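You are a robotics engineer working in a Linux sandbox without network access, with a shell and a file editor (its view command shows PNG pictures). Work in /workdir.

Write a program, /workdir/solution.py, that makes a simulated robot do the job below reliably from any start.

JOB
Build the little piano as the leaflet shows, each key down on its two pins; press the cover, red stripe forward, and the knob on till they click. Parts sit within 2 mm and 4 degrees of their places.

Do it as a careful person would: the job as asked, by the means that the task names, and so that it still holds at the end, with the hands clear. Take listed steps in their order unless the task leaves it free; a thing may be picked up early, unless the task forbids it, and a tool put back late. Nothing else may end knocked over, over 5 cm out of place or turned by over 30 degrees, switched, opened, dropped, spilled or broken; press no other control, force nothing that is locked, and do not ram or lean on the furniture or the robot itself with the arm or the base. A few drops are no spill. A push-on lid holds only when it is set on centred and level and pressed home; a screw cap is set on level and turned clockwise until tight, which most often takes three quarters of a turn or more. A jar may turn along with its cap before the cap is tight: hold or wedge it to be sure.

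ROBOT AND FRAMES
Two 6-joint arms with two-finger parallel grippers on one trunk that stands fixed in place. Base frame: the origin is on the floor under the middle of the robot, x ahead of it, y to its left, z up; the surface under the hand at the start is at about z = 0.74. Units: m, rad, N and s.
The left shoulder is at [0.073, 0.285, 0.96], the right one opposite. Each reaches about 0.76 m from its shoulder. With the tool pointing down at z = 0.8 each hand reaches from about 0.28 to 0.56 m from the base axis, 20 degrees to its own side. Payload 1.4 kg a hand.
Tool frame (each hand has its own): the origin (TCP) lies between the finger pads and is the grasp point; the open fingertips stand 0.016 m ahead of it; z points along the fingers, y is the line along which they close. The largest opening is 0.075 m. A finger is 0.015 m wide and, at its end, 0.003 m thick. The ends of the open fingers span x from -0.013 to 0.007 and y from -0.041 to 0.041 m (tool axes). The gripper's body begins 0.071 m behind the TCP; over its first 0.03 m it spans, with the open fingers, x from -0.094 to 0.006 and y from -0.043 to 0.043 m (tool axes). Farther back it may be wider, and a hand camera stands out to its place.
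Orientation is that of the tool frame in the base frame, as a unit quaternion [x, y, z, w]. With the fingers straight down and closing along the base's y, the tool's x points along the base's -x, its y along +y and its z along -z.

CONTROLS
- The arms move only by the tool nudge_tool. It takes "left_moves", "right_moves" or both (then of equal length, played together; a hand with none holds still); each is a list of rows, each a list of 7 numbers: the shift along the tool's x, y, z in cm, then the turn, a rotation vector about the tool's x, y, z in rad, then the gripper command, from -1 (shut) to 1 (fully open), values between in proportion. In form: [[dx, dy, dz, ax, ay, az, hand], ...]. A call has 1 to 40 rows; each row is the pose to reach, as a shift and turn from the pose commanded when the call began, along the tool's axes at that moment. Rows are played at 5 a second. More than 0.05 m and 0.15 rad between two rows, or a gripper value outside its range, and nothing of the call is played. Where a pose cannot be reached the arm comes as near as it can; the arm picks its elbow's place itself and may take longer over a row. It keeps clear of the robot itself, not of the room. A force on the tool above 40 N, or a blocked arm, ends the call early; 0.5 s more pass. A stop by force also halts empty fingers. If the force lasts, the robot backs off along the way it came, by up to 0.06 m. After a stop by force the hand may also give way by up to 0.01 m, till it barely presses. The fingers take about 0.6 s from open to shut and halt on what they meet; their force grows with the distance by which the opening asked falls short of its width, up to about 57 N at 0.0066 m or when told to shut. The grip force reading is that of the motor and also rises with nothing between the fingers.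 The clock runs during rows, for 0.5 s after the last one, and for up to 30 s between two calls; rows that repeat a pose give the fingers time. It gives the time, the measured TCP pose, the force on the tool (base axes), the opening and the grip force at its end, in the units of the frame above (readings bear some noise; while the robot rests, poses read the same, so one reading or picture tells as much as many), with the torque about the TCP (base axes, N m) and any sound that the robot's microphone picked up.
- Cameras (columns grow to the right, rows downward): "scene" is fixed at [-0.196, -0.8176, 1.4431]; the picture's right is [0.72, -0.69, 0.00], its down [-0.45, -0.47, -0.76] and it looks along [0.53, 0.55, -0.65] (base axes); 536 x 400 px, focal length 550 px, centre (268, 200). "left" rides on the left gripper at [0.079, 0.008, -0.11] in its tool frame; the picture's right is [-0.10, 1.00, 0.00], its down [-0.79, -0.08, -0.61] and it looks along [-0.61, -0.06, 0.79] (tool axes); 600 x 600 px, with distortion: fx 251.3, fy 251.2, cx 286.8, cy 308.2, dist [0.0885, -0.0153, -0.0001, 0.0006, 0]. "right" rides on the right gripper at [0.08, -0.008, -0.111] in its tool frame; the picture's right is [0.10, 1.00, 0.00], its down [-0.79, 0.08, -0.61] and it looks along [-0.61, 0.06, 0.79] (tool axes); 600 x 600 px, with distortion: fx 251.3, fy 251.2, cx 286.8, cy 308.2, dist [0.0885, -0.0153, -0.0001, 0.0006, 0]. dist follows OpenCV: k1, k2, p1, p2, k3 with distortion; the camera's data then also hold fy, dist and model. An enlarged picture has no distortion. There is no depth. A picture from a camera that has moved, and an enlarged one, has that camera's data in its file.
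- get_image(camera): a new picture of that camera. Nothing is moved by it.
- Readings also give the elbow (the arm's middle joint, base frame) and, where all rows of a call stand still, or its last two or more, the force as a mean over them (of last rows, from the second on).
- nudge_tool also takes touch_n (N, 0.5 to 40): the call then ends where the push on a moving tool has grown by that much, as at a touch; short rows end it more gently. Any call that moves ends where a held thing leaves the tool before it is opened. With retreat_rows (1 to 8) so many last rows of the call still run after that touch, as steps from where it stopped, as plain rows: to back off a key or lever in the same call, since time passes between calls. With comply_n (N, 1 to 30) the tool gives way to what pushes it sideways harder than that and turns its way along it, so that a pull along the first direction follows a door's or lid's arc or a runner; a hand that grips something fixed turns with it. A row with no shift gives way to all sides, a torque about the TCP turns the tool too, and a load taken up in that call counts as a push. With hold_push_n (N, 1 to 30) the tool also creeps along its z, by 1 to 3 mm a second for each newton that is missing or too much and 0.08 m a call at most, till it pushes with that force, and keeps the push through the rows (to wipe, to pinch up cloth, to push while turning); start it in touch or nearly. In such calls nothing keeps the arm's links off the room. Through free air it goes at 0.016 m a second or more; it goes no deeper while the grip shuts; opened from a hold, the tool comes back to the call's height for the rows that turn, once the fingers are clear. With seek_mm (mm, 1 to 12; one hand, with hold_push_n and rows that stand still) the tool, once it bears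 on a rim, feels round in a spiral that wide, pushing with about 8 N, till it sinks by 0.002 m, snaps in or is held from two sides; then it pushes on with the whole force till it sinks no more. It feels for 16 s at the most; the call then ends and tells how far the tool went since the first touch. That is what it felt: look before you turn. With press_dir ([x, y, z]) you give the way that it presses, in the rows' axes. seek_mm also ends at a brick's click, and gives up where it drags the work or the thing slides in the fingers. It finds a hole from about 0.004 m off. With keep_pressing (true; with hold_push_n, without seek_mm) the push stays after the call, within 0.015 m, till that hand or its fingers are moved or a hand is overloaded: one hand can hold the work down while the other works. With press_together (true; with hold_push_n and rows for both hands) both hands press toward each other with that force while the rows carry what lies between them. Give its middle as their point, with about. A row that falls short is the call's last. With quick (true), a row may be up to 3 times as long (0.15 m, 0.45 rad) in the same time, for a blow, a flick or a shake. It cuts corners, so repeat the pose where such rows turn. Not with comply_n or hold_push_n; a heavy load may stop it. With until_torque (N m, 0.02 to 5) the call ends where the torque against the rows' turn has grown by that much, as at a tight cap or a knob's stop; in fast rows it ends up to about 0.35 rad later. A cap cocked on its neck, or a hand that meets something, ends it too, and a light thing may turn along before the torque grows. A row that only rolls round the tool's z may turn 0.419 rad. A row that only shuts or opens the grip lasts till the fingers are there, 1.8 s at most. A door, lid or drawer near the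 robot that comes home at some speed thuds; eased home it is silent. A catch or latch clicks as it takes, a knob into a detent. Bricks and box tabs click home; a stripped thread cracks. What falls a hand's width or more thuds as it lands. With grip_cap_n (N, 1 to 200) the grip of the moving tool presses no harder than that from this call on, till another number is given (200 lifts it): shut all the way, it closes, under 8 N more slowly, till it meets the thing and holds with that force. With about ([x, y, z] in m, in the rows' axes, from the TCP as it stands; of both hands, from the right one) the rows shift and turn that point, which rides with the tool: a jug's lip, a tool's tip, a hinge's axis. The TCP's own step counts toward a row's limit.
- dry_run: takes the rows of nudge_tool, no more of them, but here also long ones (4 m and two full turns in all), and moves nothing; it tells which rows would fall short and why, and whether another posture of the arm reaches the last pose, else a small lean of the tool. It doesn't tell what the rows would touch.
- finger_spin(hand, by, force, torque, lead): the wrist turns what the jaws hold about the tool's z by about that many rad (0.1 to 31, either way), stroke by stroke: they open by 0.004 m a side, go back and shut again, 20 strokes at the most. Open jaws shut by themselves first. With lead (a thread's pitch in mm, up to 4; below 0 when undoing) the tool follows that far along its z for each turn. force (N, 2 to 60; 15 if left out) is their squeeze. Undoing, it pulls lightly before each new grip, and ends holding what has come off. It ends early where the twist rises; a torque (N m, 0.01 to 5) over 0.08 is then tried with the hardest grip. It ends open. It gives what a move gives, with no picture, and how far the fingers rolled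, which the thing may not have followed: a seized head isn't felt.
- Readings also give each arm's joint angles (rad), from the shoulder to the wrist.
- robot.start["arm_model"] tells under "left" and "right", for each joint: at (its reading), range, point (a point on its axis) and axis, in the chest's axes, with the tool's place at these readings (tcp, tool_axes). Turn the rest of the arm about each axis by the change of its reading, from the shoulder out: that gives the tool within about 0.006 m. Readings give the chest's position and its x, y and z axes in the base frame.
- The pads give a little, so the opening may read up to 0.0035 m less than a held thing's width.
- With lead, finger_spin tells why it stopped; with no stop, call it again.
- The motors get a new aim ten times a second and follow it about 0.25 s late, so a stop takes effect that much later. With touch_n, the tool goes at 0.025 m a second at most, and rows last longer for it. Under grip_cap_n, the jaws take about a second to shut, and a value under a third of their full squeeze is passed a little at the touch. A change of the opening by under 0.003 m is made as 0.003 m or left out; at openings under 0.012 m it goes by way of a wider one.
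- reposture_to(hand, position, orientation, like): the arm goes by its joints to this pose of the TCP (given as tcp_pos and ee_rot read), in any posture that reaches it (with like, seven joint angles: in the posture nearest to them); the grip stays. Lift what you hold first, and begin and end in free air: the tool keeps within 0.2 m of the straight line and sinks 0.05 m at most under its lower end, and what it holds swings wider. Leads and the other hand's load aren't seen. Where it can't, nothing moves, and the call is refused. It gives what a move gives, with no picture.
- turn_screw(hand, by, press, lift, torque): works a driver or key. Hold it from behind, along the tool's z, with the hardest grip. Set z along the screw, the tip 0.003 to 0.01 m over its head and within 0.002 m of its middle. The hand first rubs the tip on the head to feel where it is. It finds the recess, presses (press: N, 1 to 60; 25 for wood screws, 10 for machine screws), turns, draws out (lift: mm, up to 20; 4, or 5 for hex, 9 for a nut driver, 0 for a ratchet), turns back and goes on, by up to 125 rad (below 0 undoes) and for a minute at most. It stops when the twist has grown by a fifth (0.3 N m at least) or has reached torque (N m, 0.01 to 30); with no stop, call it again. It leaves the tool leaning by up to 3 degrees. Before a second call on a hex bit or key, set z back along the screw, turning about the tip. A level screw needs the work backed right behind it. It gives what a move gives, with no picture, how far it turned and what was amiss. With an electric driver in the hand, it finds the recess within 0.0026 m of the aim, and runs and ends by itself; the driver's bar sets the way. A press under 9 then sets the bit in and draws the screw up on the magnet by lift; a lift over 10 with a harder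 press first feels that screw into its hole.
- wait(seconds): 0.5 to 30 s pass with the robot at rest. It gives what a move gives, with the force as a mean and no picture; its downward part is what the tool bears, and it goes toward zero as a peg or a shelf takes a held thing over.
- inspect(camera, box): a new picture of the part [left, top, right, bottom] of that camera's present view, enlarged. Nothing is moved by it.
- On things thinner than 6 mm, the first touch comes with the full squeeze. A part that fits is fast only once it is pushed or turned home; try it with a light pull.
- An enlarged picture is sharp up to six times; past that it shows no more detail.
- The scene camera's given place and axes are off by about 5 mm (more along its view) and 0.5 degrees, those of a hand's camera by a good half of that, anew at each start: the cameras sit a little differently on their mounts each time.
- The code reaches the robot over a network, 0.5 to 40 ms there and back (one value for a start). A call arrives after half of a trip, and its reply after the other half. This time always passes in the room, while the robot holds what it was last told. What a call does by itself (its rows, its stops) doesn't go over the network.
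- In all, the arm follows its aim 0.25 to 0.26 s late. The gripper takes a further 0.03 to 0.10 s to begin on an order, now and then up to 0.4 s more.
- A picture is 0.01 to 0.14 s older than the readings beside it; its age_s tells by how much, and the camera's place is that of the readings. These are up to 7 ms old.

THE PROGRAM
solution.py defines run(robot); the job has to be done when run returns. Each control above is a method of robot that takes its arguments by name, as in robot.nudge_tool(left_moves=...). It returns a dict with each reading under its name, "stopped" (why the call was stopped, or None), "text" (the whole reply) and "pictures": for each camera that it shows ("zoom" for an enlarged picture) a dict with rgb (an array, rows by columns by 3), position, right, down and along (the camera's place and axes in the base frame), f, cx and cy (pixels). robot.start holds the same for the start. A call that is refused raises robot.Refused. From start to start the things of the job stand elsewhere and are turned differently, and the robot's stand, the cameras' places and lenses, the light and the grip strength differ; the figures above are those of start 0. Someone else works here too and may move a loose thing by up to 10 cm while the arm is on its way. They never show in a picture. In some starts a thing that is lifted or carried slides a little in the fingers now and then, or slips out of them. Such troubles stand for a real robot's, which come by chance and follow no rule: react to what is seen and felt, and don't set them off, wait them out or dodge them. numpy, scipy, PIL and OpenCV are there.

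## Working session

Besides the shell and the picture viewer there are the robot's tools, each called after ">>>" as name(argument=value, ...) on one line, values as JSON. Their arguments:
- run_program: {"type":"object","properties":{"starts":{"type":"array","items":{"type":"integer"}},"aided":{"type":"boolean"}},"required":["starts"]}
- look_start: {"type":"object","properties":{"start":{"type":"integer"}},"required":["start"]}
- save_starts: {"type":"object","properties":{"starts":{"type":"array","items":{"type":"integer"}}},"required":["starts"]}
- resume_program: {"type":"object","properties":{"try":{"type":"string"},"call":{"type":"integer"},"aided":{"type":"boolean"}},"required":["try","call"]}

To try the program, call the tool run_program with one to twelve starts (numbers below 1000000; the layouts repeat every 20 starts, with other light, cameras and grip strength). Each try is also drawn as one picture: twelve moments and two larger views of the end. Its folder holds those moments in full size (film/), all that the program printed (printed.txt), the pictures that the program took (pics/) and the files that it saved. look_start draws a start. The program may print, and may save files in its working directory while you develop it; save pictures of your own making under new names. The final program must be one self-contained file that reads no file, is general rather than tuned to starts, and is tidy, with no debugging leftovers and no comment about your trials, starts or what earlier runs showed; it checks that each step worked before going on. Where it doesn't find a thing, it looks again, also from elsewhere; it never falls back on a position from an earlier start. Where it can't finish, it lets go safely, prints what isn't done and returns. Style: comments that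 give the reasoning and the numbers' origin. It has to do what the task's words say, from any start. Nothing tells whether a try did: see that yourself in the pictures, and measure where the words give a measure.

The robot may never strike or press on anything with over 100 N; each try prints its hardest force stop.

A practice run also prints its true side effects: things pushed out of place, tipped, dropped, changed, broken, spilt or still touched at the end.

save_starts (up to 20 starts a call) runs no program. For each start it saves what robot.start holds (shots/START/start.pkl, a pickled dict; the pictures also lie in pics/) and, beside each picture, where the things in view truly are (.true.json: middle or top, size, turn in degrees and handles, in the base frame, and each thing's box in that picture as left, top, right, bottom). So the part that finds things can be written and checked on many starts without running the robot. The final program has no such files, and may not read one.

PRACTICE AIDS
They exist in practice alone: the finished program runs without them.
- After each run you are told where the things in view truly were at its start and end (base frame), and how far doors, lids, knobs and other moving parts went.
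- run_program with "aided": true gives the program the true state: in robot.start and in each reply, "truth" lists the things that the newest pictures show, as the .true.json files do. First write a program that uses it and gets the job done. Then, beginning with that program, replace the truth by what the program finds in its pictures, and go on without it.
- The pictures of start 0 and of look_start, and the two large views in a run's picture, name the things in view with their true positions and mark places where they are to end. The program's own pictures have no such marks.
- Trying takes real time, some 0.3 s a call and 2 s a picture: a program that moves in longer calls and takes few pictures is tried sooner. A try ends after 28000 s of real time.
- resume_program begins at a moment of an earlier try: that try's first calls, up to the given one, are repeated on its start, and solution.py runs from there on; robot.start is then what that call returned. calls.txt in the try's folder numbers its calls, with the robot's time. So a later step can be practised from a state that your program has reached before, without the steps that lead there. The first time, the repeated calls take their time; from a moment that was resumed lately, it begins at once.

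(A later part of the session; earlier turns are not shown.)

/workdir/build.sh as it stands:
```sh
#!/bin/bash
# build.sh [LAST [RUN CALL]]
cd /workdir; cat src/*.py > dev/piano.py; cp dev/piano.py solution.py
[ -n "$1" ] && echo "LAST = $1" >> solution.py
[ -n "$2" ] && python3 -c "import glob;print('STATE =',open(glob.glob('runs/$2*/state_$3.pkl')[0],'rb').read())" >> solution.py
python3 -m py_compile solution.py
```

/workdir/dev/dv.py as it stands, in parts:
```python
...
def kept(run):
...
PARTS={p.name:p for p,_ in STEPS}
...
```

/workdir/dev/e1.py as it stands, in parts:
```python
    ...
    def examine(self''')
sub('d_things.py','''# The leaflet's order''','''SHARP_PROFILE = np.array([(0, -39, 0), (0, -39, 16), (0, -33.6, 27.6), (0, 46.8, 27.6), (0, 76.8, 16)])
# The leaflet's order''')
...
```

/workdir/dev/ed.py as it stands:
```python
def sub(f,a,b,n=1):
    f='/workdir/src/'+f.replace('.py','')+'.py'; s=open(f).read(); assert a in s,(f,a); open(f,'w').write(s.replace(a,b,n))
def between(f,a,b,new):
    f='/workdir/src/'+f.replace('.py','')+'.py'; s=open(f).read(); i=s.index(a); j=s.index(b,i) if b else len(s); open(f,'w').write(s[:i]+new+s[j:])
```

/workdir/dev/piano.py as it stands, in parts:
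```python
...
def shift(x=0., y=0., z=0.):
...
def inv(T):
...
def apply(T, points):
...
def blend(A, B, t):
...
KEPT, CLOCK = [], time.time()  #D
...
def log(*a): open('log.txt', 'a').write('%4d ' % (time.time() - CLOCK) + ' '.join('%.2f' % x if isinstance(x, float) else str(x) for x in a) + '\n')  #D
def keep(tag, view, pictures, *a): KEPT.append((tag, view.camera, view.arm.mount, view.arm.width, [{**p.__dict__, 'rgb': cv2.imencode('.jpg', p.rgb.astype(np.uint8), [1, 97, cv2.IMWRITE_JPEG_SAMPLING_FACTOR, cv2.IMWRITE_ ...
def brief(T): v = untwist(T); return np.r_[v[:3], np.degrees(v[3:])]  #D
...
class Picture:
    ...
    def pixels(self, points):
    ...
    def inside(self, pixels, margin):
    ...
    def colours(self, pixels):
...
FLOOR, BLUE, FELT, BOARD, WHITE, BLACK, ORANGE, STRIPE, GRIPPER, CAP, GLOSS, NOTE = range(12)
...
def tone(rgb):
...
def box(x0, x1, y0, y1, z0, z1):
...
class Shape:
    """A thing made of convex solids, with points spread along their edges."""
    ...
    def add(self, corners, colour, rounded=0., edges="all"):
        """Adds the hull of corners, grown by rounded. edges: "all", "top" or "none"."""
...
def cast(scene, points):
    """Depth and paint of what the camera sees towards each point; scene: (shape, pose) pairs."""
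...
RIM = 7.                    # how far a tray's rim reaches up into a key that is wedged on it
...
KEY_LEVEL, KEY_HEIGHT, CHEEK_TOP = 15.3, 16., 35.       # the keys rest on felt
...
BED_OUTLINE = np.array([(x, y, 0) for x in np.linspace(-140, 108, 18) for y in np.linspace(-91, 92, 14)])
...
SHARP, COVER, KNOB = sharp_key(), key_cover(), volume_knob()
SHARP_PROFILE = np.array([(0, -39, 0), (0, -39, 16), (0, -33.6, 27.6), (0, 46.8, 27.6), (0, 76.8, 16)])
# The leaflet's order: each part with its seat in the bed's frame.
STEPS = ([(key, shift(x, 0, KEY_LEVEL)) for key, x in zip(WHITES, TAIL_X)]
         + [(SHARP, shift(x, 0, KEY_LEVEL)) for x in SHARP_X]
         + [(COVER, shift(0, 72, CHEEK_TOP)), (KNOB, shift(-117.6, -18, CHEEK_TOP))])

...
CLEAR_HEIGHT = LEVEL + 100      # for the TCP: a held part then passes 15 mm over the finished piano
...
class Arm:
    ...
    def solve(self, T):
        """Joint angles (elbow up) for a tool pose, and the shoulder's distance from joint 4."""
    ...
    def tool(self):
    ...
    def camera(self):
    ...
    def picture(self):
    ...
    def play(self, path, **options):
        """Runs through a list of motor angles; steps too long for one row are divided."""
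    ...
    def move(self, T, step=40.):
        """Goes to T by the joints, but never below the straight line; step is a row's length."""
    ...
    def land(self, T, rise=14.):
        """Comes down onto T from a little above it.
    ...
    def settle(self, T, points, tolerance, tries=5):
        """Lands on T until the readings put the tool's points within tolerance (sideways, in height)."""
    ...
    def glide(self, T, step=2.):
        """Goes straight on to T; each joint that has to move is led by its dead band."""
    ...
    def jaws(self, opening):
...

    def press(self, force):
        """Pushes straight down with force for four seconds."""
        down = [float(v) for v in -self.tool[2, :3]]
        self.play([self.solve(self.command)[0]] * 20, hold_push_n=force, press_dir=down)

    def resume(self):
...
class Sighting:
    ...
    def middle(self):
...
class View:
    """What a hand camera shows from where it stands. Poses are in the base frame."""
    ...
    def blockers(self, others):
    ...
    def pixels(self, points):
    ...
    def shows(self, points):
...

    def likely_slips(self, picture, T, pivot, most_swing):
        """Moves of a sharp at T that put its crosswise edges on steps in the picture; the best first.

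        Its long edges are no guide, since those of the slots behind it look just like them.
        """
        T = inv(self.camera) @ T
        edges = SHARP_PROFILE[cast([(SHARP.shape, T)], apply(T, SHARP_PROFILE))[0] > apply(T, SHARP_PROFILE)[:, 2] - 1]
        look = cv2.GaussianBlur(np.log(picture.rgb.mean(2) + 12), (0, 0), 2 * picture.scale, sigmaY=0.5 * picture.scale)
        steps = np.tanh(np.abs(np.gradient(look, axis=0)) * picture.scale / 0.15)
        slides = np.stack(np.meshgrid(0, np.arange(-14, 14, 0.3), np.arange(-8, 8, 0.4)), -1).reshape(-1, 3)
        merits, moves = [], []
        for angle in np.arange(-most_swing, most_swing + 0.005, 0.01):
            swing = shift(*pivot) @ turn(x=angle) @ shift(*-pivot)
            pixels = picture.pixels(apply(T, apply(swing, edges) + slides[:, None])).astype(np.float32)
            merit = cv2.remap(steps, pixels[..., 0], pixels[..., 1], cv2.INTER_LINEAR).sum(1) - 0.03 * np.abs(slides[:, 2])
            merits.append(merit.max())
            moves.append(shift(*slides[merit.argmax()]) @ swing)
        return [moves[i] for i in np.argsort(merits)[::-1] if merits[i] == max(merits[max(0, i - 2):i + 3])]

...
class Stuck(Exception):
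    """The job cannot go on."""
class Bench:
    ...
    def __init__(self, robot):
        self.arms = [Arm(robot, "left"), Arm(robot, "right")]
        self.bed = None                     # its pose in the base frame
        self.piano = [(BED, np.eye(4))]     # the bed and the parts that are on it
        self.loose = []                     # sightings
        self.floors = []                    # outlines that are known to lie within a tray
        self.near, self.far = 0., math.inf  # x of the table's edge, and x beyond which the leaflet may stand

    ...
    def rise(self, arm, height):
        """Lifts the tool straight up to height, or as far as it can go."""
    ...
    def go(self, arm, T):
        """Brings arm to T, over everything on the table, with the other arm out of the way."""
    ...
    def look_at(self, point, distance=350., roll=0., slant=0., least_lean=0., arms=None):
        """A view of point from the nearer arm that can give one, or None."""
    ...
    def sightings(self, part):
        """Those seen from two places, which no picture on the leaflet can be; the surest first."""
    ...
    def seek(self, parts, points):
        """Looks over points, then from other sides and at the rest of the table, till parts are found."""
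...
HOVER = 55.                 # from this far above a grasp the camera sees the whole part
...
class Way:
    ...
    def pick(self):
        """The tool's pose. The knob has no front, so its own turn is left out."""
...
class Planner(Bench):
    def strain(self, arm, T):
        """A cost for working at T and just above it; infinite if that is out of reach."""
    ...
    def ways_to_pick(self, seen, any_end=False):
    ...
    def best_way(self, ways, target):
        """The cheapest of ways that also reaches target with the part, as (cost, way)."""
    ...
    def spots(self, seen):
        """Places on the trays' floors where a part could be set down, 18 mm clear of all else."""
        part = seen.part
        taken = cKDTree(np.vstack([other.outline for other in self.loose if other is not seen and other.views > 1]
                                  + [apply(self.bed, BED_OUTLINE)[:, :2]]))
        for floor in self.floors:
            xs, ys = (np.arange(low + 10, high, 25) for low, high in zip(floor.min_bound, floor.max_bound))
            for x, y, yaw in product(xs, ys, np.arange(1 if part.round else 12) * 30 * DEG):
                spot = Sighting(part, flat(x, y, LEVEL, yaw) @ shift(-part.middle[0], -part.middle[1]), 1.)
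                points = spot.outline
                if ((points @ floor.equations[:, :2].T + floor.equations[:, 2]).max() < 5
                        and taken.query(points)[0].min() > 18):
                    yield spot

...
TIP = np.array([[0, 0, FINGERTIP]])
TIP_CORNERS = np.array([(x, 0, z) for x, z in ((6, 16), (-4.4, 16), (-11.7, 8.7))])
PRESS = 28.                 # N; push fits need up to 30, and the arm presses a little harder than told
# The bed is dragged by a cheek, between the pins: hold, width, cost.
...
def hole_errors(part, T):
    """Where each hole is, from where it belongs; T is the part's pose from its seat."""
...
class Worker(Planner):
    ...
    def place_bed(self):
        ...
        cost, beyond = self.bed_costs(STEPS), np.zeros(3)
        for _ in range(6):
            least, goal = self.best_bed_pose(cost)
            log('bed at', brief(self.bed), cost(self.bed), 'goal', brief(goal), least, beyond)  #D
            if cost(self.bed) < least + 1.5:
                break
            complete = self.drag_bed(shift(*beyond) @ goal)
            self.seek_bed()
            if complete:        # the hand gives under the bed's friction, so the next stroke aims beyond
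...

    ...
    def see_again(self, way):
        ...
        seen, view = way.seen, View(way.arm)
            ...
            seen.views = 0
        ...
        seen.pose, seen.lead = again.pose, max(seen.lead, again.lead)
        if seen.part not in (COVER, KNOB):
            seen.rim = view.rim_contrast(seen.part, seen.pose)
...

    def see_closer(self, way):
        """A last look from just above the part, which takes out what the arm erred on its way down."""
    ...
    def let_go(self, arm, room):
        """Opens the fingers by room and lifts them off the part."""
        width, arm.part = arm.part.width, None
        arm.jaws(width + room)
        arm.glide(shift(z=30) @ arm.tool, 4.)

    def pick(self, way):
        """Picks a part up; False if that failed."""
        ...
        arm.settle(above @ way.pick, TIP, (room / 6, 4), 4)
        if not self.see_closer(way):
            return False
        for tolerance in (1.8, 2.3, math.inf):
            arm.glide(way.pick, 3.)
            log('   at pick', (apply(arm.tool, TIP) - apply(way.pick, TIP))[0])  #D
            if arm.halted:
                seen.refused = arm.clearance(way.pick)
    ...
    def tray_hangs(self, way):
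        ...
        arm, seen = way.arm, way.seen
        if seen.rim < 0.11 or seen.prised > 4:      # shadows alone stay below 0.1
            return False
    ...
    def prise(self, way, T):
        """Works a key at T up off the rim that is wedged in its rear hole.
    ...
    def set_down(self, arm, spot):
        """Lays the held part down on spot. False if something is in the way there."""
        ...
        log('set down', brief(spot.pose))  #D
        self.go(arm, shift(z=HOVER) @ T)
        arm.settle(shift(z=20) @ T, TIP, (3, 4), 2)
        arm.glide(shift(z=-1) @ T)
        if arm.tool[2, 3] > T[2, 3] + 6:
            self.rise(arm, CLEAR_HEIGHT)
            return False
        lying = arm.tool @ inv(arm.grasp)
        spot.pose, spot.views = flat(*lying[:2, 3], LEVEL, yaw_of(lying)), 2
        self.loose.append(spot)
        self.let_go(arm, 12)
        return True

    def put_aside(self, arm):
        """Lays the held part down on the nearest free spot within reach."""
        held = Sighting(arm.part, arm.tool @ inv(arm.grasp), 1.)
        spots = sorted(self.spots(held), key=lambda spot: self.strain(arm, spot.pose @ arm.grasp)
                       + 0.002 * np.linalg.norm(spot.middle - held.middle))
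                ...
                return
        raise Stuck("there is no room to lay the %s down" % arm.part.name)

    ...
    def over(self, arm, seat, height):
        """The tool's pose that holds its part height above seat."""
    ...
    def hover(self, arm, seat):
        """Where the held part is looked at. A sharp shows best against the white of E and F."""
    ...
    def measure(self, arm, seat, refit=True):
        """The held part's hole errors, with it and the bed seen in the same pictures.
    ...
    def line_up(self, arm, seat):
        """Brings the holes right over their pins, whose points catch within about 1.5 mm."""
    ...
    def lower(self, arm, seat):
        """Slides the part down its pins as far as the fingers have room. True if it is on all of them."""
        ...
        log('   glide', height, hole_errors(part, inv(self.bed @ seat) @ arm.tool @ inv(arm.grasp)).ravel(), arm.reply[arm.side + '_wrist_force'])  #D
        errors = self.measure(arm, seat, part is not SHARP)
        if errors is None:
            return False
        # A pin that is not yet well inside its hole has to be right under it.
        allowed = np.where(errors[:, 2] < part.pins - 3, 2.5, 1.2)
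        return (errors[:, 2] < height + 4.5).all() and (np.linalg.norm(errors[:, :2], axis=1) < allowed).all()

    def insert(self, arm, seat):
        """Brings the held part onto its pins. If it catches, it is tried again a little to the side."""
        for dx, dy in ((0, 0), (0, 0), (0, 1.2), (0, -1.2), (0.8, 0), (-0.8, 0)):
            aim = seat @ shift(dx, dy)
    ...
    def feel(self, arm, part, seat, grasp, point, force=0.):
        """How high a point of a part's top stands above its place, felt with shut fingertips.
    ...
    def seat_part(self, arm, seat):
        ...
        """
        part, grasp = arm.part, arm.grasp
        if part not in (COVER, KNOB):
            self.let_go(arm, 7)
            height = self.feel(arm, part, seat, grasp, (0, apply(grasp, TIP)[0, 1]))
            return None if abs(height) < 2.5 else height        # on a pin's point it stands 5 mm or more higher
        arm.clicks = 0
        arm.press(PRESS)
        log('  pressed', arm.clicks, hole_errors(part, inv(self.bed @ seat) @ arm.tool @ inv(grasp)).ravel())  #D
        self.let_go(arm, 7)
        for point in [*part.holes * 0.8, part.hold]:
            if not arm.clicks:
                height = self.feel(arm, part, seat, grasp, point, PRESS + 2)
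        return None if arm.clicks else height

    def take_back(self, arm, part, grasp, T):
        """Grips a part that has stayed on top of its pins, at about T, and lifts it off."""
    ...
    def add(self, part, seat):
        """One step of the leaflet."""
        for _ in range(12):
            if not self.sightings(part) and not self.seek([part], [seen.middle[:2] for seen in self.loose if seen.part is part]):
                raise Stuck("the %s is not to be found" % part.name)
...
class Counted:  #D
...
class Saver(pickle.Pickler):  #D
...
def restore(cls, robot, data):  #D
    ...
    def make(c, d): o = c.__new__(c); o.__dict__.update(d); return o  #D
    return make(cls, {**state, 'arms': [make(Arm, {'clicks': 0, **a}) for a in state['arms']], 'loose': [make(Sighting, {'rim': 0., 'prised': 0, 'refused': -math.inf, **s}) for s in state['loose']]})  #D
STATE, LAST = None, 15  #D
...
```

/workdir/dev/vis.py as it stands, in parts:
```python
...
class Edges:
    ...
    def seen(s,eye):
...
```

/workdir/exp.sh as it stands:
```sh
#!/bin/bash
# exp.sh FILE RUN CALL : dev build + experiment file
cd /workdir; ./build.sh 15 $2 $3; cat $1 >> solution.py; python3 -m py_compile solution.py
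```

```bash
cd /workdir; cat > dev/x.py <<'E'

OFF = {'cover': (1.8, 1.0), 'knob': (-1., -2.)}
def insert(self, arm, seat):
    aim = seat @ shift(*OFF[arm.part.name])
    self.go(arm, self.hover(arm, seat))
    self.measure(arm, seat); self.line_up(arm, aim); self.lower(arm, aim)
    print('before', self.measure(arm, seat).ravel())
    b = self.bed; t = arm.reply['t']; arm.clicks = 0
    arm.play([arm.solve(arm.command)[0]] * 20, hold_push_n=PRESS, seek_mm=4, press_dir=[float(v) for v in -arm.tool[2, :3]])
    print(arm.reply['t'] - t, arm.clicks, arm.halted, LASTTEXT[0])
    print('after', self.measure(arm, seat).ravel(), brief(inv(b) @ self.bed))
    return True
Worker.insert = insert
LASTTEXT = [0]
_note = Arm.note
def note(self, reply):
    L = [l for l in reply.get('text', '').split('\n') if not l.startswith(('left', 'right', 'chest', 't:', 'head'))]
    if L: LASTTEXT[0] = L, [k for k in reply if not k.startswith(('left', 'right', 'chest'))]
    return _note(self, reply)
Arm.note = note
E
./exp.sh dev/x.py 042_start36 565
```

```text
(no output)
```

>>> resume_program(try="042_start36", call=565)

```text
start 36: the program ran to its end; ended at 1404 s after 242 calls; force stops 0; side effects: none; picture: runs/045_start36/film.png
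truly, at the start (base frame, m): key bed middle [0.439, -0.143, 0.765], turned 178.0 degrees; c note key middle [0.37, 0.138, 0.752], turned -1.0 degrees; d note key middle [0.578, 0.138, 0.752], turned 1.0 degrees; sharp key middle [0.462, -0.39, 0.758], turned -89.0 degrees; e note key middle [0.318, 0.138, 0.752], turned 1.0 degrees; f note key middle [0.474, 0.138, 0.752], turned 2.0 degrees; sharp key middle [0.464, -0.435, 0.758], turned -88.0 degrees; g note key middle [0.422, 0.138, 0.752], turned 0.0 degrees; sharp key middle [0.465, -0.481, 0.758], turned -90.0 degrees; a note key middle [0.526, 0.138, 0.752], turned -1.0 degrees; sharp key middle [0.359, -0.527, 0.758], turned -81.0 degrees; b note key middle [0.315, -0.421, 0.752], turned -179.0 degrees; top c note key middle [0.367, -0.419, 0.752], turned -177.0 degrees; key cover middle [0.576, -0.431, 0.754], turned -88.0 degrees; volume knob middle [0.529, 0.27, 0.753], turned 59.0 degrees; beige key tray middle [0.449, -0.436, 0.746], turned -88.0 degrees
truly, at the end (base frame, m): key bed middle [0.417, -0.095, 0.769], turned -84.0 degrees; c note key middle [0.404, -0.029, 0.774], turned -84.0 degrees; sharp key middle [0.432, -0.065, 0.778], turned -84.0 degrees; d note key middle [0.406, -0.053, 0.773], turned -84.0 degrees; sharp key middle [0.442, -0.159, 0.775], turned -84.0 degrees; e note key middle [0.409, -0.076, 0.772], turned -84.0 degrees; f note key middle [0.411, -0.099, 0.771], turned -84.0 degrees; sharp key middle [0.436, -0.105, 0.777], turned -84.0 degrees; g note key middle [0.414, -0.123, 0.77], turned -84.0 degrees; sharp key middle [0.429, -0.036, 0.779], turned -84.0 degrees; a note key middle [0.415, -0.146, 0.769], turned -84.0 degrees; sharp key middle [0.439, -0.132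, 0.776], turned -84.0 degrees; b note key middle [0.418, -0.17, 0.769], turned -84.0 degrees; top c note key middle [0.42, -0.193, 0.768], turned -84.0 degrees; key cover middle [0.489, -0.104, 0.792], turned -84.0 degrees; volume knob middle [0.529, 0.276, 0.753], turned 59.0 degrees
before [1.9 0.7 8.6 1.9 1.1 7. ]
16.600000000000023 1 True (['the right tool went since the first touch: [-0.0018, 0.003, -0.0088]', 'heard: snap', 'stopped in row 20 (right hand): it sank and bears again, or is held from two sides; the commanded pose is now the measured one'], ['stopped', 'text', 't', 'the right tool went since the first touch', 'heard', 'stopped in row 20 (right hand)', 'pictures'])
after [-0.7 -1.1 -2.3 -0.7 -1.2 -0. ] [-0.5 -1.3  1.3 -0.6  0.2 -0.1]
before [-0.2 -0.6 -0.2 -0.2 -1.7 -1.8]
6.399999999999864 0 True (['the right tool went since the first touch: [0.0088, -0.006, -0.0222]', 'stopped in row 20 (right hand): it sank and bears again, or is held from two sides; the commanded pose is now the measured one'], ['stopped', 'text', 't', 'the right tool went since the first touch', 'stopped in row 20 (right hand)', 'pictures'])
after [  1.9  -0.8 -20.    1.8  -1.9 -13.8] [-1.5  2.7 -9.8 -0.9  5.3  1. ]
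the cover is not to be found 13
```

```bash
cd /workdir; for r in 044_start106 044_start112; do grep -E "pick (F|D)|again|rim|hangs|prise|SLIP" runs/$r/log.txt | awk '/pick (F|D)/{c=5} c>0{print; c--}' | cut -c1-90; echo; done; grep -h " rim " runs/04[24]*/log.txt | awk '{print $3}' | grep -v rim | sort -n | uniq -c | tail -12 | tr '\n' ' '
```

```text
 243 pick D left back0 pitch0 slant0 cost0.0 room 20.00
 247    again 0.86 1.00 [ 2.6  0.3  0.4 -0.  -1.1  0.7] 742.05
 247    rim 0.02
 283    again 0.88 1.00 [-1.  -2.6 -2.7 -0.8 -0.   0.5] 741.98
 283    rim 0.03
 317 pick F left back0 pitch0 slant0 cost0.0 room 20.00
 321    again 0.86 1.00 [-0.5 -1.2 -0.8  0.1 -1.1  0.4] 742.75
 321    rim 0.22
 328    hangs 0.22 [26.8 15.6]
 330    prise [   0.    64.    23.   127.3 -127.3    0. ] -1 [2.4, np.float64(3.55)]
 353 pick F left back0 pitch0 slant0 cost0.0 room 20.00
 356    again 0.89 1.00 [-1.   0.9  2.4 -0.2 -0.3 -0.1] 745.07
 356    rim 0.22
 363 SLIPPED [ 405.   431.7  796.8 -120.9  130.8   -0.3]
 363 pick F left back0 pitch0 slant0 cost0.0 room 20.00
 366    again 0.83 1.00 [-1.4  3.6  0.6 -0.1 -0.1  0.3] 745.16
 366    rim 0.23
 372    hangs 0.23 [25.1 18.1]
 375    prise [   0.    64.    23.  -127.3  127.3    0. ] -1 [2.43, np.float64(3.5)]
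 397 pick F left back0 pitch0 slant0 cost0.0 room 20.00
 399    again 0.76 1.00 [ 4.1  4.4  1.7  0.  -0.3 -1. ] 746.35
 399    rim 0.21
 406    hangs 0.21 [24.4 22.5]
 409    prise [   0.    64.    23.  -127.3  127.3    0. ] -1 [2.25, np.float64(3.64)]
 430 pick F left back0 pitch0 slant0 cost0.0 room 20.00
 433    again 0.84 1.00 [ 1.2 -2.6  0.4  2.9  0.2  0.7] 746.42
 433    rim 0.20
 438    hangs 0.20 [4.7 2.4]
 470    again 0.95 1.00 [ 3.7  9.  -3.  -0.1 -0.6 -1.8] 741.23

 247 pick D left back0 pitch0 slant0 cost0.0 room 20.00
 251    again 0.93 1.00 [-0.1 -2.5 -1.9 -0.1 -1.2 -0.1] 741.38
 251    rim 0.32
 258    hangs 0.32 [40.6 10.9]
 261    prise [   0.    64.    23.  -127.3  127.3    0. ] -1 [0.79, 3.77]
 284 pick D left back0 pitch0 slant0 cost0.0 room 20.00
 287    again 0.93 1.00 [-0.4  1.9  3.4 -0.2 -0.7 -0.1] 744.65
 287    rim 0.31
 294    hangs 0.31 [40.1  3. ]
 296    prise [   0.    64.    23.  -127.3  127.3    0. ] -1 [0.87, 3.83]
 320 pick D left back0 pitch0 slant0 cost0.0 room 20.00
 323    again 0.84 1.00 [ 5.6  3.8  2.7 -0.1 -2.2 -1. ] 745.69
 323    rim 0.37
 332    hangs 0.37 [43.8  0.8]
 335    prise [   0.    64.    23.  -127.3  127.3   -0. ] -1 [0.89, 3.78]
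 358 pick D left back0 pitch0 slant0 cost0.0 room 20.00
 362    again 0.70 1.00 [ 6.6  1.2  1.2  4.  -1.2  1.5] 745.70
 362    rim 0.37
 369    hangs 0.37 [2.9 2.9]
 403    again 0.93 1.00 [-0.1  9.5 -0.  -0.2  0.1 -1.6] 741.11
 431 pick F left back0 pitch0 slant0 cost0.0 room 20.00
 435    again 0.93 1.00 [ 2.4  6.3  0.   0.  -1.2 -1.1] 740.85
 435    rim 0.02
 467    again 0.93 1.00 [ 0.6  6.9  0.4  0.1 -0.3 -1. ] 741.03
 467    rim 0.01

     61 0.03      42 0.04      20 0.05       4 0.06       1 0.08       1 0.20       1 0.21       2 0.22       1 0.23       1 0.31       1 0.32       2 0.37 
```

```bash
cd /workdir; ./build.sh; cd dev; cat > t45.py <<'E'
from dv import *
import collections
R=collections.defaultdict(list); med=collections.defaultdict(list)
for run in ['044_start%d'%s for s in (100,101,102,103,104,106,107,112,117,118)]+['042_start%d'%s for s in (33,34,35,36,39)]:
    for tag,v,P,*a in kept(run):
        if tag!='examine' or a[3][0]<0.7: continue
        part=PARTS[a[0]]; T=a[2]
        if np.linalg.norm(v.camera[:3,3]-T[:3,3])>260: continue
        p=P[0]
        g=np.array([(x,y,0) for x in np.arange(part.low[0]-14,part.high[0]+14,3) for y in np.arange(part.low[1]-14,part.high[1]+14,3)])
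        loc=apply(inv(v.camera)@T,g); uv=p.pixels(loc)
        ok=p.inside(uv,2)&(cast(v.hand,loc)[0]>loc[:,2])
        big=Shape(9).add(box(part.low[0]-3,part.high[0]+3,part.low[1]-3,part.high[1]+3,0,part.high[2]+2),WHITE,edges='none')
        on=cast([(part.shape,inv(v.camera)@T)],loc)[1]>1; off=cast([(big,inv(v.camera)@T)],loc)[1]<2
        if (ok&off).sum()<30: continue
        c=tone(p.colours(uv[None])[0]); m=np.median(c[ok&off],0); d=np.linalg.norm((c-m)[:,1:],axis=1); D=np.linalg.norm((c-m)*[0.15,1,1],axis=1)
        k=(part.name if part in(SHARP,KNOB,COVER) else 'white', 'green' if m[1]<-0.1 else 'beige')
        R[k].append([np.percentile(d[ok&off],95),np.percentile(d[ok&on],50),np.percentile(D[ok&off],95),np.percentile(D[ok&on],50)]); med[k[1]].append(m)
for k,r in R.items():
    r=np.array(r); print(k,len(r),'floor95',np.percentile(r[:,0],[50,90,100]),'part50',np.percentile(r[:,1],[0,10,50]),'| floor95',np.percentile(r[:,2],[50,90,100]),'part50',np.percentile(r[:,3],[0,10,50]))
for k,m in med.items(): print(k,np.percentile(m,[0,50,100],axis=0).T.round(2).tolist())
E
python3 t45.py
```

```text
('white', 'green') 99 floor95 [0.04 0.09 0.31] part50 [0.14 0.15 0.16] | floor95 [0.08 0.16 0.32] part50 [0.18 0.19 0.2 ]
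('white', 'beige') 32 floor95 [0.04 0.08 0.16] part50 [0.15 0.16 0.17] | floor95 [0.06 0.12 0.18] part50 [0.18 0.18 0.19]
('sharp', 'beige') 73 floor95 [0.04 0.06 0.08] part50 [0.17 0.19 0.2 ] | floor95 [0.05 0.08 0.12] part50 [0.18 0.21 0.24]
('cover', 'beige') 18 floor95 [0.05 0.06 0.07] part50 [0.58 0.6  0.64] | floor95 [0.09 0.12 0.14] part50 [0.58 0.6  0.64]
('knob', 'green') 13 floor95 [0.05 0.07 0.15] part50 [0.92 0.93 1.04] | floor95 [0.11 0.15 0.2 ] part50 [0.92 0.93 1.04]
green [[3.39, 3.83, 4.02], [-0.2, -0.14, -0.1], [-0.03, 0.04, 0.14]]
beige [[3.66, 4.09, 4.46], [0.01, 0.06, 0.11], [0.14, 0.19, 0.3]]
```

```bash
cd /workdir/dev; python3 - <<'E'
from ed import *
sub('d_things',"[(COVER, shift(0, 72, CHEEK_TOP)), (KNOB, shift(-117.6, -18, CHEEK_TOP))]","[(COVER, shift(-0.3, 72, CHEEK_TOP)), (KNOB, shift(-117.5, -17.3, CHEEK_TOP))]")
sub('e_arm','''    def press(self, force):
        """Pushes straight down with force for four seconds."""
        down = [float(v) for v in -self.tool[2, :3]]
        self.play([self.solve(self.command)[0]] * 20, hold_push_n=force, press_dir=down)
''','''    def press(self, force, **options):
        """Pushes straight down with force for four seconds."""
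        down = [float(v) for v in -self.tool[2, :3]]
        self.play([self.solve(self.command)[0]] * 20, hold_push_n=force, press_dir=down, **options)
''')
sub('i_work','''        errors = self.measure(arm, seat, part is not SHARP)
        if errors is None:
            return False
        # A pin that''','''        errors = self.measure(arm, seat, part is not SHARP)
        if part in PUSH_FITS and errors is not None and errors[:, 2].max() > height + 4.5:
            arm.press(12., seek_mm=4)       # their holes are tight, so it feels round for them
            log('   sought', arm.clicks)  #D
            if arm.clicks:
                return True
            errors = self.measure(arm, seat)
        if errors is None:
            return False
        # A pin that''')
between('i_work','        part, grasp = arm.part, arm.grasp\n        if part not in (COVER','    def take_back','''        part, grasp = arm.part, arm.grasp
        if part not in PUSH_FITS:
            self.let_go(arm, 7)
            height = self.feel(arm, part, seat, grasp, (0, apply(grasp, TIP)[0, 1]))
            return None if abs(height) < 2.5 else height        # on a pin's point it stands 5 mm or more higher
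        if not arm.clicks:
            arm.press(PRESS)
        log('  pressed', arm.clicks, hole_errors(part, inv(self.bed @ seat) @ arm.tool @ inv(grasp)).ravel())  #D
        self.let_go(arm, 7)
        for point in [*part.holes * 0.8, part.hold]:
            if not arm.clicks:
                height = self.feel(arm, part, seat, grasp, point, PRESS + 2)
        return None if arm.clicks or height < 1.5 else height

''')
sub('i_work','''        part = arm.part
        for _ in range(3):
            if not self.insert''','''        part, arm.clicks = arm.part, 0
        for _ in range(3):
            if not self.insert''')
sub('i_work',"if seen.part not in (COVER, KNOB):","if seen.part not in PUSH_FITS:")
sub('d_things',"SHARP_PROFILE =","PUSH_FITS = COVER, KNOB\nSHARP_PROFILE =")
# prise before lifting
sub('i_work','''        if not self.see_closer(way):
            return False
''','''        if not self.see_closer(way):
            return False
        if seen.rim > RIM_SEEN and seen.prised < RIM / 3:
            self.prise(way, seen.pose)
            return False
''')
sub('i_work',"if seen.rim < 0.11 or seen.prised > 4:      # shadows alone stay below 0.1","if seen.rim < RIM_SEEN or seen.prised > 5:")
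sub('i_work',"PRESS = 28. ","RIM_SEEN = 0.11             # contrast of a rim under a key; shadows alone stay below 0.1\nPRESS = 28. ")
# bare spots
sub('f_look','''    def likely_slips(''','''    def clutter(self, spot):
        """Points within 10 mm of spot that differ in colour from the floor. Shadows differ by less than 0.1."""
        low, high = spot.part.low - 10, spot.part.high + 10
        points = apply(spot.pose, [(x, y, 0) for x in np.arange(low[0], high[0], 3) for y in np.arange(low[1], high[1], 3)])
        held = [(Shape(9.).add(box(*np.c_[low + 6, high - 6].ravel()), WHITE), P) for _, P in self.arm.load]
        points = points[self.shows(points) & (cast(self.blockers(held), apply(inv(self.camera), points))[1] == 2 * FLOOR)]
        if not len(points):
            return []
        colours = tone(self.picture.colours(self.pixels(points)[None]))[0, :, 1:]
        return list(points[np.linalg.norm(colours - np.median(colours, axis=0), axis=1) > 0.12, :2])

    def likely_slips(''')
sub('g_bench',"        self.floors = [] ","        self.clutter = []                   # points on the trays where something unknown lies\n        self.floors = [] ")
sub('h_plan','''        taken = cKDTree(np.vstack([other.outline for other in self.loose if other is not seen and other.views > 1]
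                                  + [apply(self.bed, BED_OUTLINE)[:, :2]]))''','''        taken = cKDTree(np.vstack([other.outline for other in self.loose if other is not seen and other.views != 1]
                                  + [apply(self.bed, BED_OUTLINE)[:, :2]] + self.clutter))''')
between('i_work','        self.go(arm, shift(z=HOVER) @ T)\n        arm.settle(shift(z=20) @ T','        lying =','''        self.go(arm, shift(z=HOVER) @ T)
        clutter = View(arm).clutter(spot)
        log('   clutter', len(clutter))  #D
        if len(clutter) > 15:
            self.clutter += clutter
            return False
        arm.settle(shift(z=20) @ T, TIP, (3, 4), 2)
        arm.glide(shift(z=-1) @ T)
        if arm.tool[2, 3] > T[2, 3] + 6:
            self.clutter.append(spot.middle[:2])
            self.rise(arm, CLEAR_HEIGHT)
            return False
''')
between('i_work','        spots = sorted(self.spots(held)','        raise Stuck("there is no room','''        for _ in range(6):
            options = [(self.strain(arm, spot.pose @ arm.grasp) + 0.002 * np.linalg.norm(spot.middle - held.middle), spot)
                       for spot in self.spots(held)]
            cost, spot = min(options, key=lambda option: option[0], default=(math.inf, None))
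            if cost < math.inf and self.set_down(arm, spot):
                return
''')
sub('i_work','''        for _ in range(12):
            if not self.sightings''','''        self.clutter = []
        for _ in range(12):
            if not self.sightings''')
sub('y_dev',"return make(cls, {**state,","return make(cls, {'clutter': [], **state,")
E
cd ..; grep CHECKPOINT runs/044_start103/log.txt | tail -3;  grep CHECKPOINT runs/044_start106/log.txt | sed -n 4,6p; ./build.sh 4 044_start106 $(grep "CHECKPOINT.* F" runs/044_start106/log.txt | awk '{print $3}')
```

```text
 685 CHECKPOINT 549 sharp
 719 CHECKPOINT 582 sharp
 754 CHECKPOINT 612 sharp
 279 CHECKPOINT 186 E
 317 CHECKPOINT 220 F
 466 CHECKPOINT 349 G
```

>>> resume_program(try="044_start106", call=220)

```text
start 106: the program ran to its end; ended at 500 s after 98 calls; force stops 0; side effects: none; picture: runs/046_start106/film.png
truly, at the start (base frame, m): key bed middle [0.335, 0.064, 0.765], turned -84.0 degrees; c note key middle [0.274, 0.35, 0.752], turned -4.0 degrees; sharp key middle [0.385, -0.138, 0.758], turned 73.0 degrees; d note key middle [0.482, 0.34, 0.752], turned -2.0 degrees; sharp key middle [0.363, -0.194, 0.758], turned -91.0 degrees; e note key middle [0.222, 0.352, 0.752], turned -2.0 degrees; f note key middle [0.394, 0.428, 0.753], turned -3.0 degrees; sharp key middle [0.382, -0.245, 0.758], turned -91.0 degrees; g note key middle [0.326, 0.347, 0.752], turned -3.0 degrees; sharp key middle [0.363, -0.286, 0.758], turned -92.0 degrees; a note key middle [0.43, 0.343, 0.752], turned -4.0 degrees; sharp key middle [0.363, -0.332, 0.758], turned -89.0 degrees; b note key middle [0.215, -0.22, 0.752], turned 179.0 degrees; top c note key middle [0.271,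 -0.272, 0.752], turned 180.0 degrees; key cover middle [0.475, -0.24, 0.754], turned -90.0 degrees; volume knob middle [0.474, 0.451, 0.753], turned 73.0 degrees
truly, at the end (base frame, m): key bed middle [0.286, 0.041, 0.765], turned -87.0 degrees; c note key middle [0.277, 0.107, 0.767], turned -87.0 degrees; sharp key middle [0.385, -0.138, 0.758], turned 73.0 degrees; d note key middle [0.278, 0.083, 0.767], turned -87.0 degrees; sharp key middle [0.363, -0.194, 0.758], turned -91.0 degrees; e note key middle [0.279, 0.06, 0.767], turned -87.0 degrees; f note key middle [0.28, 0.037, 0.767], turned -87.0 degrees; sharp key middle [0.382, -0.245, 0.758], turned -91.0 degrees; g note key middle [0.332, 0.35, 0.752], turned -5.0 degrees; sharp key middle [0.363, -0.286, 0.758], turned -92.0 degrees; a note key middle [0.435, 0.341, 0.752], turned -6.0 degrees; sharp key middle [0.363, -0.332, 0.758], turned -89.0 degrees; b note key middle [0.215, -0.22, 0.752], turned 179.0 degrees; top c note key middle [0.271, -0.272, 0.752], turned 180.0 degrees; key cover middle [0.475, -0.24, 0.754], turned -90.0 degrees; volume knob middle [0.484, 0.446, 0.753], turned 70.0 degrees
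built
```

```bash
cd /workdir; grep -E "pick|again|rim|hangs|prise|SLIP|felt" runs/046*/log.txt | cut -c1-90; ./build.sh 13 044_start103 612
```

```text
 118 pick F left back0 pitch0 slant0 cost0.0 room 20.00
 121    again 0.86 1.00 [-0.2 -1.4 -0.4  0.1 -0.8  0.4] 743.14
 121    rim 0.19
 123    prise [   0.    64.    23.  -127.3  127.3   -0. ] -1 [2.37, np.float64(3.56)]
 126    on rim [[-1.5 63.2  7.4]] 11.80
 144 pick F left back0 pitch0 slant0 cost0.0 room 20.00
 147    again 0.83 1.00 [ 0.4 -0.7  1.9 -0.3 -0.2 -0.2] 744.63
 147    rim 0.22
 149    prise [   0.    64.    23.  -127.3  127.3   -0. ] -1 [2.37, np.float64(3.57)]
 153    on rim [[-0.8 64.6  5.9]] 12.00
 172 pick F left back0 pitch0 slant0 cost0.0 room 20.00
 175    again 0.72 1.00 [ 5.2  1.7  1.8  0.3 -0.9 -0.9] 746.62
 175    rim 0.24
 177    prise [   0.    64.    23.  -127.3  127.3   -0. ] -1 [2.33, np.float64(3.71)]
 181    on rim [[-1.4 64.2  4.2]] 11.80
 200 pick F left back0 pitch0 slant0 cost0.0 room 16.44
 202    again 0.85 1.00 [-1.1 -4.4  0.3  2.5  0.4 -1.3] 746.23
 202    rim 0.26
 205    at pick [-0.4  0.   0.2]
 207    hangs 0.26 [3.9 1.2]
 226   felt 0.84 0 [0.1, 1.7, 6.0]
```

>>> resume_program(try="044_start103", call=612)

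```text
start 103: the program ran to its end; ended at 1140 s after 107 calls; force stops 0; side effects: none; picture: runs/047_start103/film.png
truly, at the start (base frame, m): key bed middle [0.472, 0.038, 0.765], turned -14.0 degrees; c note key middle [0.367, 0.34, 0.752], turned -4.0 degrees; sharp key middle [0.46, -0.149, 0.758], turned -85.0 degrees; d note key middle [0.574, 0.328, 0.752], turned -2.0 degrees; sharp key middle [0.462, -0.195, 0.758], turned -88.0 degrees; e note key middle [0.315, 0.343, 0.752], turned -2.0 degrees; f note key middle [0.47, 0.334, 0.752], turned -1.0 degrees; sharp key middle [0.465, -0.224, 0.758], turned 95.0 degrees; g note key middle [0.418, 0.337, 0.752], turned -3.0 degrees; sharp key middle [0.467, -0.287, 0.758], turned -89.0 degrees; a note key middle [0.454, 0.467, 0.752], turned 87.0 degrees; sharp key middle [0.469, -0.333, 0.758], turned -86.0 degrees; b note key middle [0.316, -0.229, 0.752], turned -178.0 degrees; top c note key middle [0.364, -0.272, 0.752], turned 180.0 degrees; key cover middle [0.577, -0.235, 0.754], turned -87.0 degrees; volume knob middle [0.582, 0.441, 0.753], turned -39.0 degrees
truly, at the end (base frame, m): key bed middle [0.38, 0.002, 0.765], turned -85.0 degrees; c note key middle [0.368, 0.068, 0.767], turned -85.0 degrees; sharp key middle [0.395, 0.032, 0.773], turned -85.0 degrees; d note key middle [0.37, 0.045, 0.767], turned -85.0 degrees; sharp key middle [0.404, -0.062, 0.773], turned -85.0 degrees; e note key middle [0.372, 0.021, 0.767], turned -85.0 degrees; f note key middle [0.373, -0.002, 0.767], turned -85.0 degrees; sharp key middle [0.401, -0.036, 0.773], turned -85.0 degrees; g note key middle [0.376, -0.025, 0.767], turned -85.0 degrees; sharp key middle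 [0.399, -0.009, 0.773], turned -85.0 degrees; a note key middle [0.378, -0.049, 0.767], turned -85.0 degrees; sharp key middle [0.393, 0.061, 0.773], turned -85.0 degrees; b note key middle [0.38, -0.073, 0.767], turned -85.0 degrees; top c note key middle [0.381, -0.096, 0.767], turned -85.0 degrees; key cover middle [0.575, -0.242, 0.754], turned -85.0 degrees; volume knob middle [0.582, 0.441, 0.753], turned -39.0 degrees
built
```

```bash
cd /workdir; grep -E "pick|again|clutter|set down|SLIP|felt|survey" runs/047*/log.txt | cut -c1-120
```

```text
 423 pick sharp right back1 pitch0 slant0 cost0.0 room 20.00
 429    again 0.69 1.44 [-4.5  3.   1.5  0.9  0.5  2. ] 740.27
 432    at pick [ 0.2  1.2 -1.4]
 435 set down [ 460.9 -320.3  744.     0.     0.     0. ]
 439    clutter 0
 443 pick sharp right back0 pitch0 slant0 cost0.0 room 20.00
 447    again 0.58 0.15 [ 0.4  1.5 -2.3 -0.9 -0.2  1.2] 741.68
 451    at pick [-1.8  0.   0.6]
 492   felt -0.06 0 [1.9, -0.5, 7.3]
 502 survey [ 457.7 -204.1] {} sharp84/115
 515 survey [ 460.2 -211.9] {'distance': 280.0} sharp60/77
 515 pick sharp right back0 pitch0 slant0 cost0.0 room 20.00
 517    again 0.81 0.20 [-1.9  1.1 -1.2  1.1 -0.7 -0.1] 736.03
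 521    at pick [-3.   2.6 -0.7]
 541   felt -0.60 0 [-0.1, 0.6, 4.7]
```

```bash
cd /workdir; cat > dev/xd.py <<'E'

def drop(w, part, seat, stage, rng):
    target = w.bed @ seat
    if not w.sightings(part): return
    way = min((w.best_way(w.ways_to_pick(s), target) for s in w.sightings(part)), key=lambda o: o[0])[1]
    if way is None: return
    arm = way.arm
    if not w.pick(way):
        w.seek([part], [way.seen.middle[:2]])
        way = min((w.best_way(w.ways_to_pick(s), target) for s in w.sightings(part)), key=lambda o: o[0])[1]
        if way is None or not w.pick(way): return
        arm = way.arm
    w.rise(arm, CLEAR_HEIGHT)
    H = w.hover(arm, seat)
    if stage < 1: arm.move(blend(arm.tool, H, stage)); nxt = blend(arm.tool, H, 0.3)
    elif stage == 1: arm.move(H); nxt = H
    else: arm.move(H); arm.land(w.over(arm, seat, part.pins.max() + 4)); nxt = arm.command
    at = arm.tool @ inv(arm.grasp); arm.part = None
    arm.grip = 2 * (part.width + 5) / 75 - 1
    arm.play([arm.solve(arm.command)[0]] * 2 + [arm.solve(nxt)[0]] * 2)
    point = apply(at, part.middle)
    arm.jaws(75); w.rise(arm, CLEAR_HEIGHT)
    truth = {}
    for roll, slant, lean in ((0, 0, 0), (0.9, 0.35, 0), (-0.9, -0.35, 0), (0, 0, 0.55)):
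        view = w.look_at(point, 240., roll, slant, lean)
        if not view: continue
        for t in view.arm.robot.get_image(camera=view.arm.side)['truth']:
            truth[t['name'], tuple(t['centre'])] = t
        name = {'sharp': 'sharp key', 'cover': 'key cover', 'knob': 'volume knob'}.get(part.name, part.name.lower() + ' note key')
        c = [t for t in truth.values() if t['name'] == name and not any(np.linalg.norm(np.array(t['centre']) * 1e3 - m) < 6 for m in [s.middle for s in w.loose] + [apply(P, part.middle) for s, P in w.obstacles] + DONE)]
        t = min(c, key=lambda t: np.linalg.norm(np.array(t['centre']) * 1e3 - point), default=None)
        keep('fallen', view, [view.picture], len(DONE), part.name, point, t, w.bed, len(w.piano), [(s.part.name, s.pose) for s in w.loose])
    DONE.append(np.array(t['centre']) * 1e3 if t else point)
    print(part.name, stage, 'from', point.round(), t and ((np.array(t['centre']) * 1e3 - point).round(), t['tilt'], t['foot_top_z']))
DONE = []
def run(robot):
    w = restore(Worker, Counted(robot), STATE); rng = np.random.default_rng(1)
    try:
        for i, stage in PLAN:
            try: drop(w, *STEPS[i], stage, rng)
            except Slipped: print('slipped')
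    finally:
        pickle.dump(KEPT, open('kept.pkl', 'wb'))
E
grep CHECKPOINT runs/044_start102/log.txt | awk '{printf "%s %s%s, ", $3,$4,$5}'; echo; grep CHECKPOINT runs/044_start107/log.txt | awk '{printf "%s %s%s, ", $3,$4,$5}'; cp dev/xd.py dev/x.py; echo "PLAN = [(8, 0.), (9, 0.45), (10, 1), (11, 2), (12, 0.8), (13, 0.3), (14, 0.2)]" >> dev/x.py; ./exp.sh dev/x.py 042_start35 421
```

```text
102 stock, 138 C, 171 D, 212 E, 247 F, 279 G, 309 A, 338 B, 371 topC, 403 sharp, 438 sharp, 473 sharp, 510 sharp, 541 sharp, 571 cover, 602 knob, 
100 stock, 118 C, 145 D, 183 E, 214 F, 245 G, 283 A, 313 B, 348 topC, 391 sharp, 423 sharp, 452 sharp, 481 sharp, 518 sharp, 548 cover, 633 knob, 
```

>>> resume_program(try="042_start35", call=421, aided=true)

```text
start 35: the program ran to its end; ended at 952 s after 201 calls; force stops 0; side effects: none; picture: runs/048_start35/film.png
truly, at the start (base frame, m): key bed middle [0.446, -0.057, 0.765], turned -89.0 degrees; c note key middle [0.37, 0.238, 0.752], turned -1.0 degrees; sharp key middle [0.465, -0.264, 0.758], turned -86.0 degrees; d note key middle [0.578, 0.238, 0.752], turned 1.0 degrees; sharp key middle [0.466, -0.31, 0.758], turned -89.0 degrees; e note key middle [0.318, 0.238, 0.752], turned 1.0 degrees; f note key middle [0.474, 0.238, 0.752], turned 2.0 degrees; sharp key middle [0.468, -0.356, 0.758], turned -88.0 degrees; g note key middle [0.422, 0.238, 0.752], turned 0.0 degrees; sharp key middle [0.469, -0.402, 0.758], turned -90.0 degrees; a note key middle [0.526, 0.238, 0.752], turned -1.0 degrees; sharp key middle [0.47, -0.448, 0.758], turned -87.0 degrees; b note key middle [0.32, -0.34, 0.752], turned -179.0 degrees; top c note key middle [0.372, -0.338, 0.752], turned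 -177.0 degrees; key cover middle [0.58, -0.352, 0.754], turned -88.0 degrees; volume knob middle [0.448, 0.363, 0.753], turned -90.0 degrees
truly, at the end (base frame, m): key bed middle [0.391, -0.018, 0.765], turned -88.0 degrees; c note key middle [0.382, 0.048, 0.767], turned -88.0 degrees; d note key middle [0.383, 0.024, 0.767], turned -87.0 degrees; sharp key middle [0.399, -0.071, 0.791], turned -87.0 degrees; e note key middle [0.383, 0.001, 0.767], turned -88.0 degrees; f note key middle [0.384, -0.023, 0.767], turned -88.0 degrees; sharp key middle [0.427, -0.201, 0.754], turned -87.0 degrees; g note key middle [0.386, -0.046, 0.767], turned -88.0 degrees; sharp key middle [0.384, -0.011, 0.789], turned -87.0 degrees; a note key middle [0.386, -0.069, 0.767], turned -88.0 degrees; sharp key middle [0.462, -0.447, 0.758], turned -85.0 degrees; b note key middle [0.387, -0.093, 0.767], turned -88.0 degrees; top c note key middle [0.388, -0.117, 0.767], turned -88.0 degrees; key cover middle [0.508, -0.256, 0.761], turned -64.0 degrees; volume knob middle [0.437, 0.302, 0.755], turned -114.0 degrees; green key tray middle [0.448, 0.26, 0.746], turned -90.0 degrees
sharp 0.0 from [ 447. -450.  818.] (array([ 15.,   3., -60.]), 0, [0.744, 0.771])
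sharp 0.45 from [ 410. -204.  810.] (array([ 25.,   4., -56.]), 0, [0.74, 0.767])
sharp 1 from [373. -16. 819.] (array([ 11.,   2., -30.]), 0, [0.775, 0.802])
sharp 2 from [399. -60. 797.] (array([ 11.,   3., -24.]), 0, [0.759, 0.786])
sharp 0.8 from [389. -73. 815.] (array([ 10.,   2., -24.]), 3, [0.775, 0.808])
cover 0.3 from [ 516. -256.  802.] (array([ -8.,   0., -41.]), 4, [0.744, 0.779])
knob 0.2 from [415. 305. 811.] (array([ 22.,  -3., -56.]), 89, [0.739, 0.771])
```

```bash
cd /workdir; cp dev/xd.py dev/x.py; echo "PLAN = [(3, 1), (4, 0.5), (5, 0.2), (6, 0.8), (7, 0.45), (8, 0.6), (9, 0.1), (14, 1), (13, 0.)]" >> dev/x.py; ./exp.sh dev/x.py 044_start102 247
```

```text
(no output)
```

>>> resume_program(try="044_start102", call=247, aided=true)

```text
start 102: the program ran to its end; ended at 744 s after 259 calls; force stops 0; side effects: none; picture: runs/049_start102/film.png
truly, at the start (base frame, m): key bed middle [0.421, -0.09, 0.765], turned -149.0 degrees; c note key middle [0.374, 0.207, 0.752], turned -3.0 degrees; sharp key middle [0.462, -0.298, 0.758], turned -88.0 degrees; d note key middle [0.582, 0.201, 0.752], turned -1.0 degrees; sharp key middle [0.462, -0.344, 0.758], turned -91.0 degrees; e note key middle [0.322, 0.208, 0.752], turned -1.0 degrees; f note key middle [0.478, 0.204, 0.752], turned 0.0 degrees; sharp key middle [0.463, -0.39, 0.758], turned -90.0 degrees; g note key middle [0.426, 0.205, 0.752], turned -2.0 degrees; sharp key middle [0.462, -0.436, 0.758], turned -92.0 degrees; a note key middle [0.53, 0.202, 0.752], turned -3.0 degrees; sharp key middle [0.462, -0.482, 0.758], turned -89.0 degrees; b note key middle [0.315, -0.37, 0.752], turned 179.0 degrees; top c note key middle [0.367, -0.37, 0.752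], turned -179.0 degrees; key cover middle [0.575, -0.39, 0.754], turned -90.0 degrees; volume knob middle [0.515, 0.32, 0.753], turned -7.0 degrees
truly, at the end (base frame, m): key bed middle [0.372, -0.036, 0.765], turned -91.0 degrees; c note key middle [0.367, 0.031, 0.767], turned -91.0 degrees; sharp key middle [0.463, -0.298, 0.758], turned -88.0 degrees; d note key middle [0.367, 0.008, 0.767], turned -91.0 degrees; sharp key middle [0.463, -0.344, 0.758], turned -91.0 degrees; e note key middle [0.366, -0.016, 0.767], turned -91.0 degrees; f note key middle [0.37, -0.042, 0.776], turned -1.0 degrees; sharp key middle [0.463, -0.39, 0.758], turned -90.0 degrees; g note key middle [0.387, 0.075, 0.786], turned -44.0 degrees; sharp key middle [0.402, -0.178, 0.746], turned 87.0 degrees; a note key middle [0.517, 0.13, 0.76], turned -92.0 degrees; sharp key middle [0.441, -0.435, 0.758], turned -89.0 degrees; b note key middle [0.343, -0.191, 0.748], turned -100.0 degrees; top c note key middle [0.336, -0.265, 0.759], turned -135.0 degrees; key cover middle [0.559, -0.387, 0.754], turned -91.0 degrees; volume knob middle [0.304, 0.166, 0.755], turned 123.0 degrees
F 1 from [359. -41. 815.] (array([ 11.,  -1., -39.]), 89, [0.758, 0.794])
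G 0.5 from [376.  72. 818.] (array([ 11.,   3., -32.]), 0, [0.778, 0.794])
A 0.2 from [477. 142. 803.] (array([ 40., -12., -43.]), 89, [0.741, 0.779])
B 0.8 from [ 341. -163.  815.] (array([  2., -27., -67.]), 0, [0.74, 0.756])
top C 0.45 from [ 345. -264.  816.] (array([ -9.,  -1., -57.]), 6, [0.744, 0.775])
sharp 0.6 from [ 389. -197.  811.] (array([ 13.,  19., -65.]), 90, [0.74, 0.752])
sharp 0.1 from [ 427. -440.  807.] (array([ 14.,   5., -49.]), 0, [0.744, 0.771])
knob 1 from [345.  66. 826.] (array([-41., 100., -71.]), 89, [0.739, 0.771])
cover 0.0 from [ 551. -392.  806.] (array([  8.,   5., -52.]), 0, [0.744, 0.764])
```

```bash
cd /workdir; cp dev/xd.py dev/x.py; echo "PLAN = [(0, 1), (1, 0.6), (2, 0.), (7, 2), (8, 0.9), (9, 0.55), (10, 0.3), (14, 0.5), (13, 0.6)]" >> dev/x.py; ./exp.sh dev/x.py 044_start107 118
```

```text
(no output)
```

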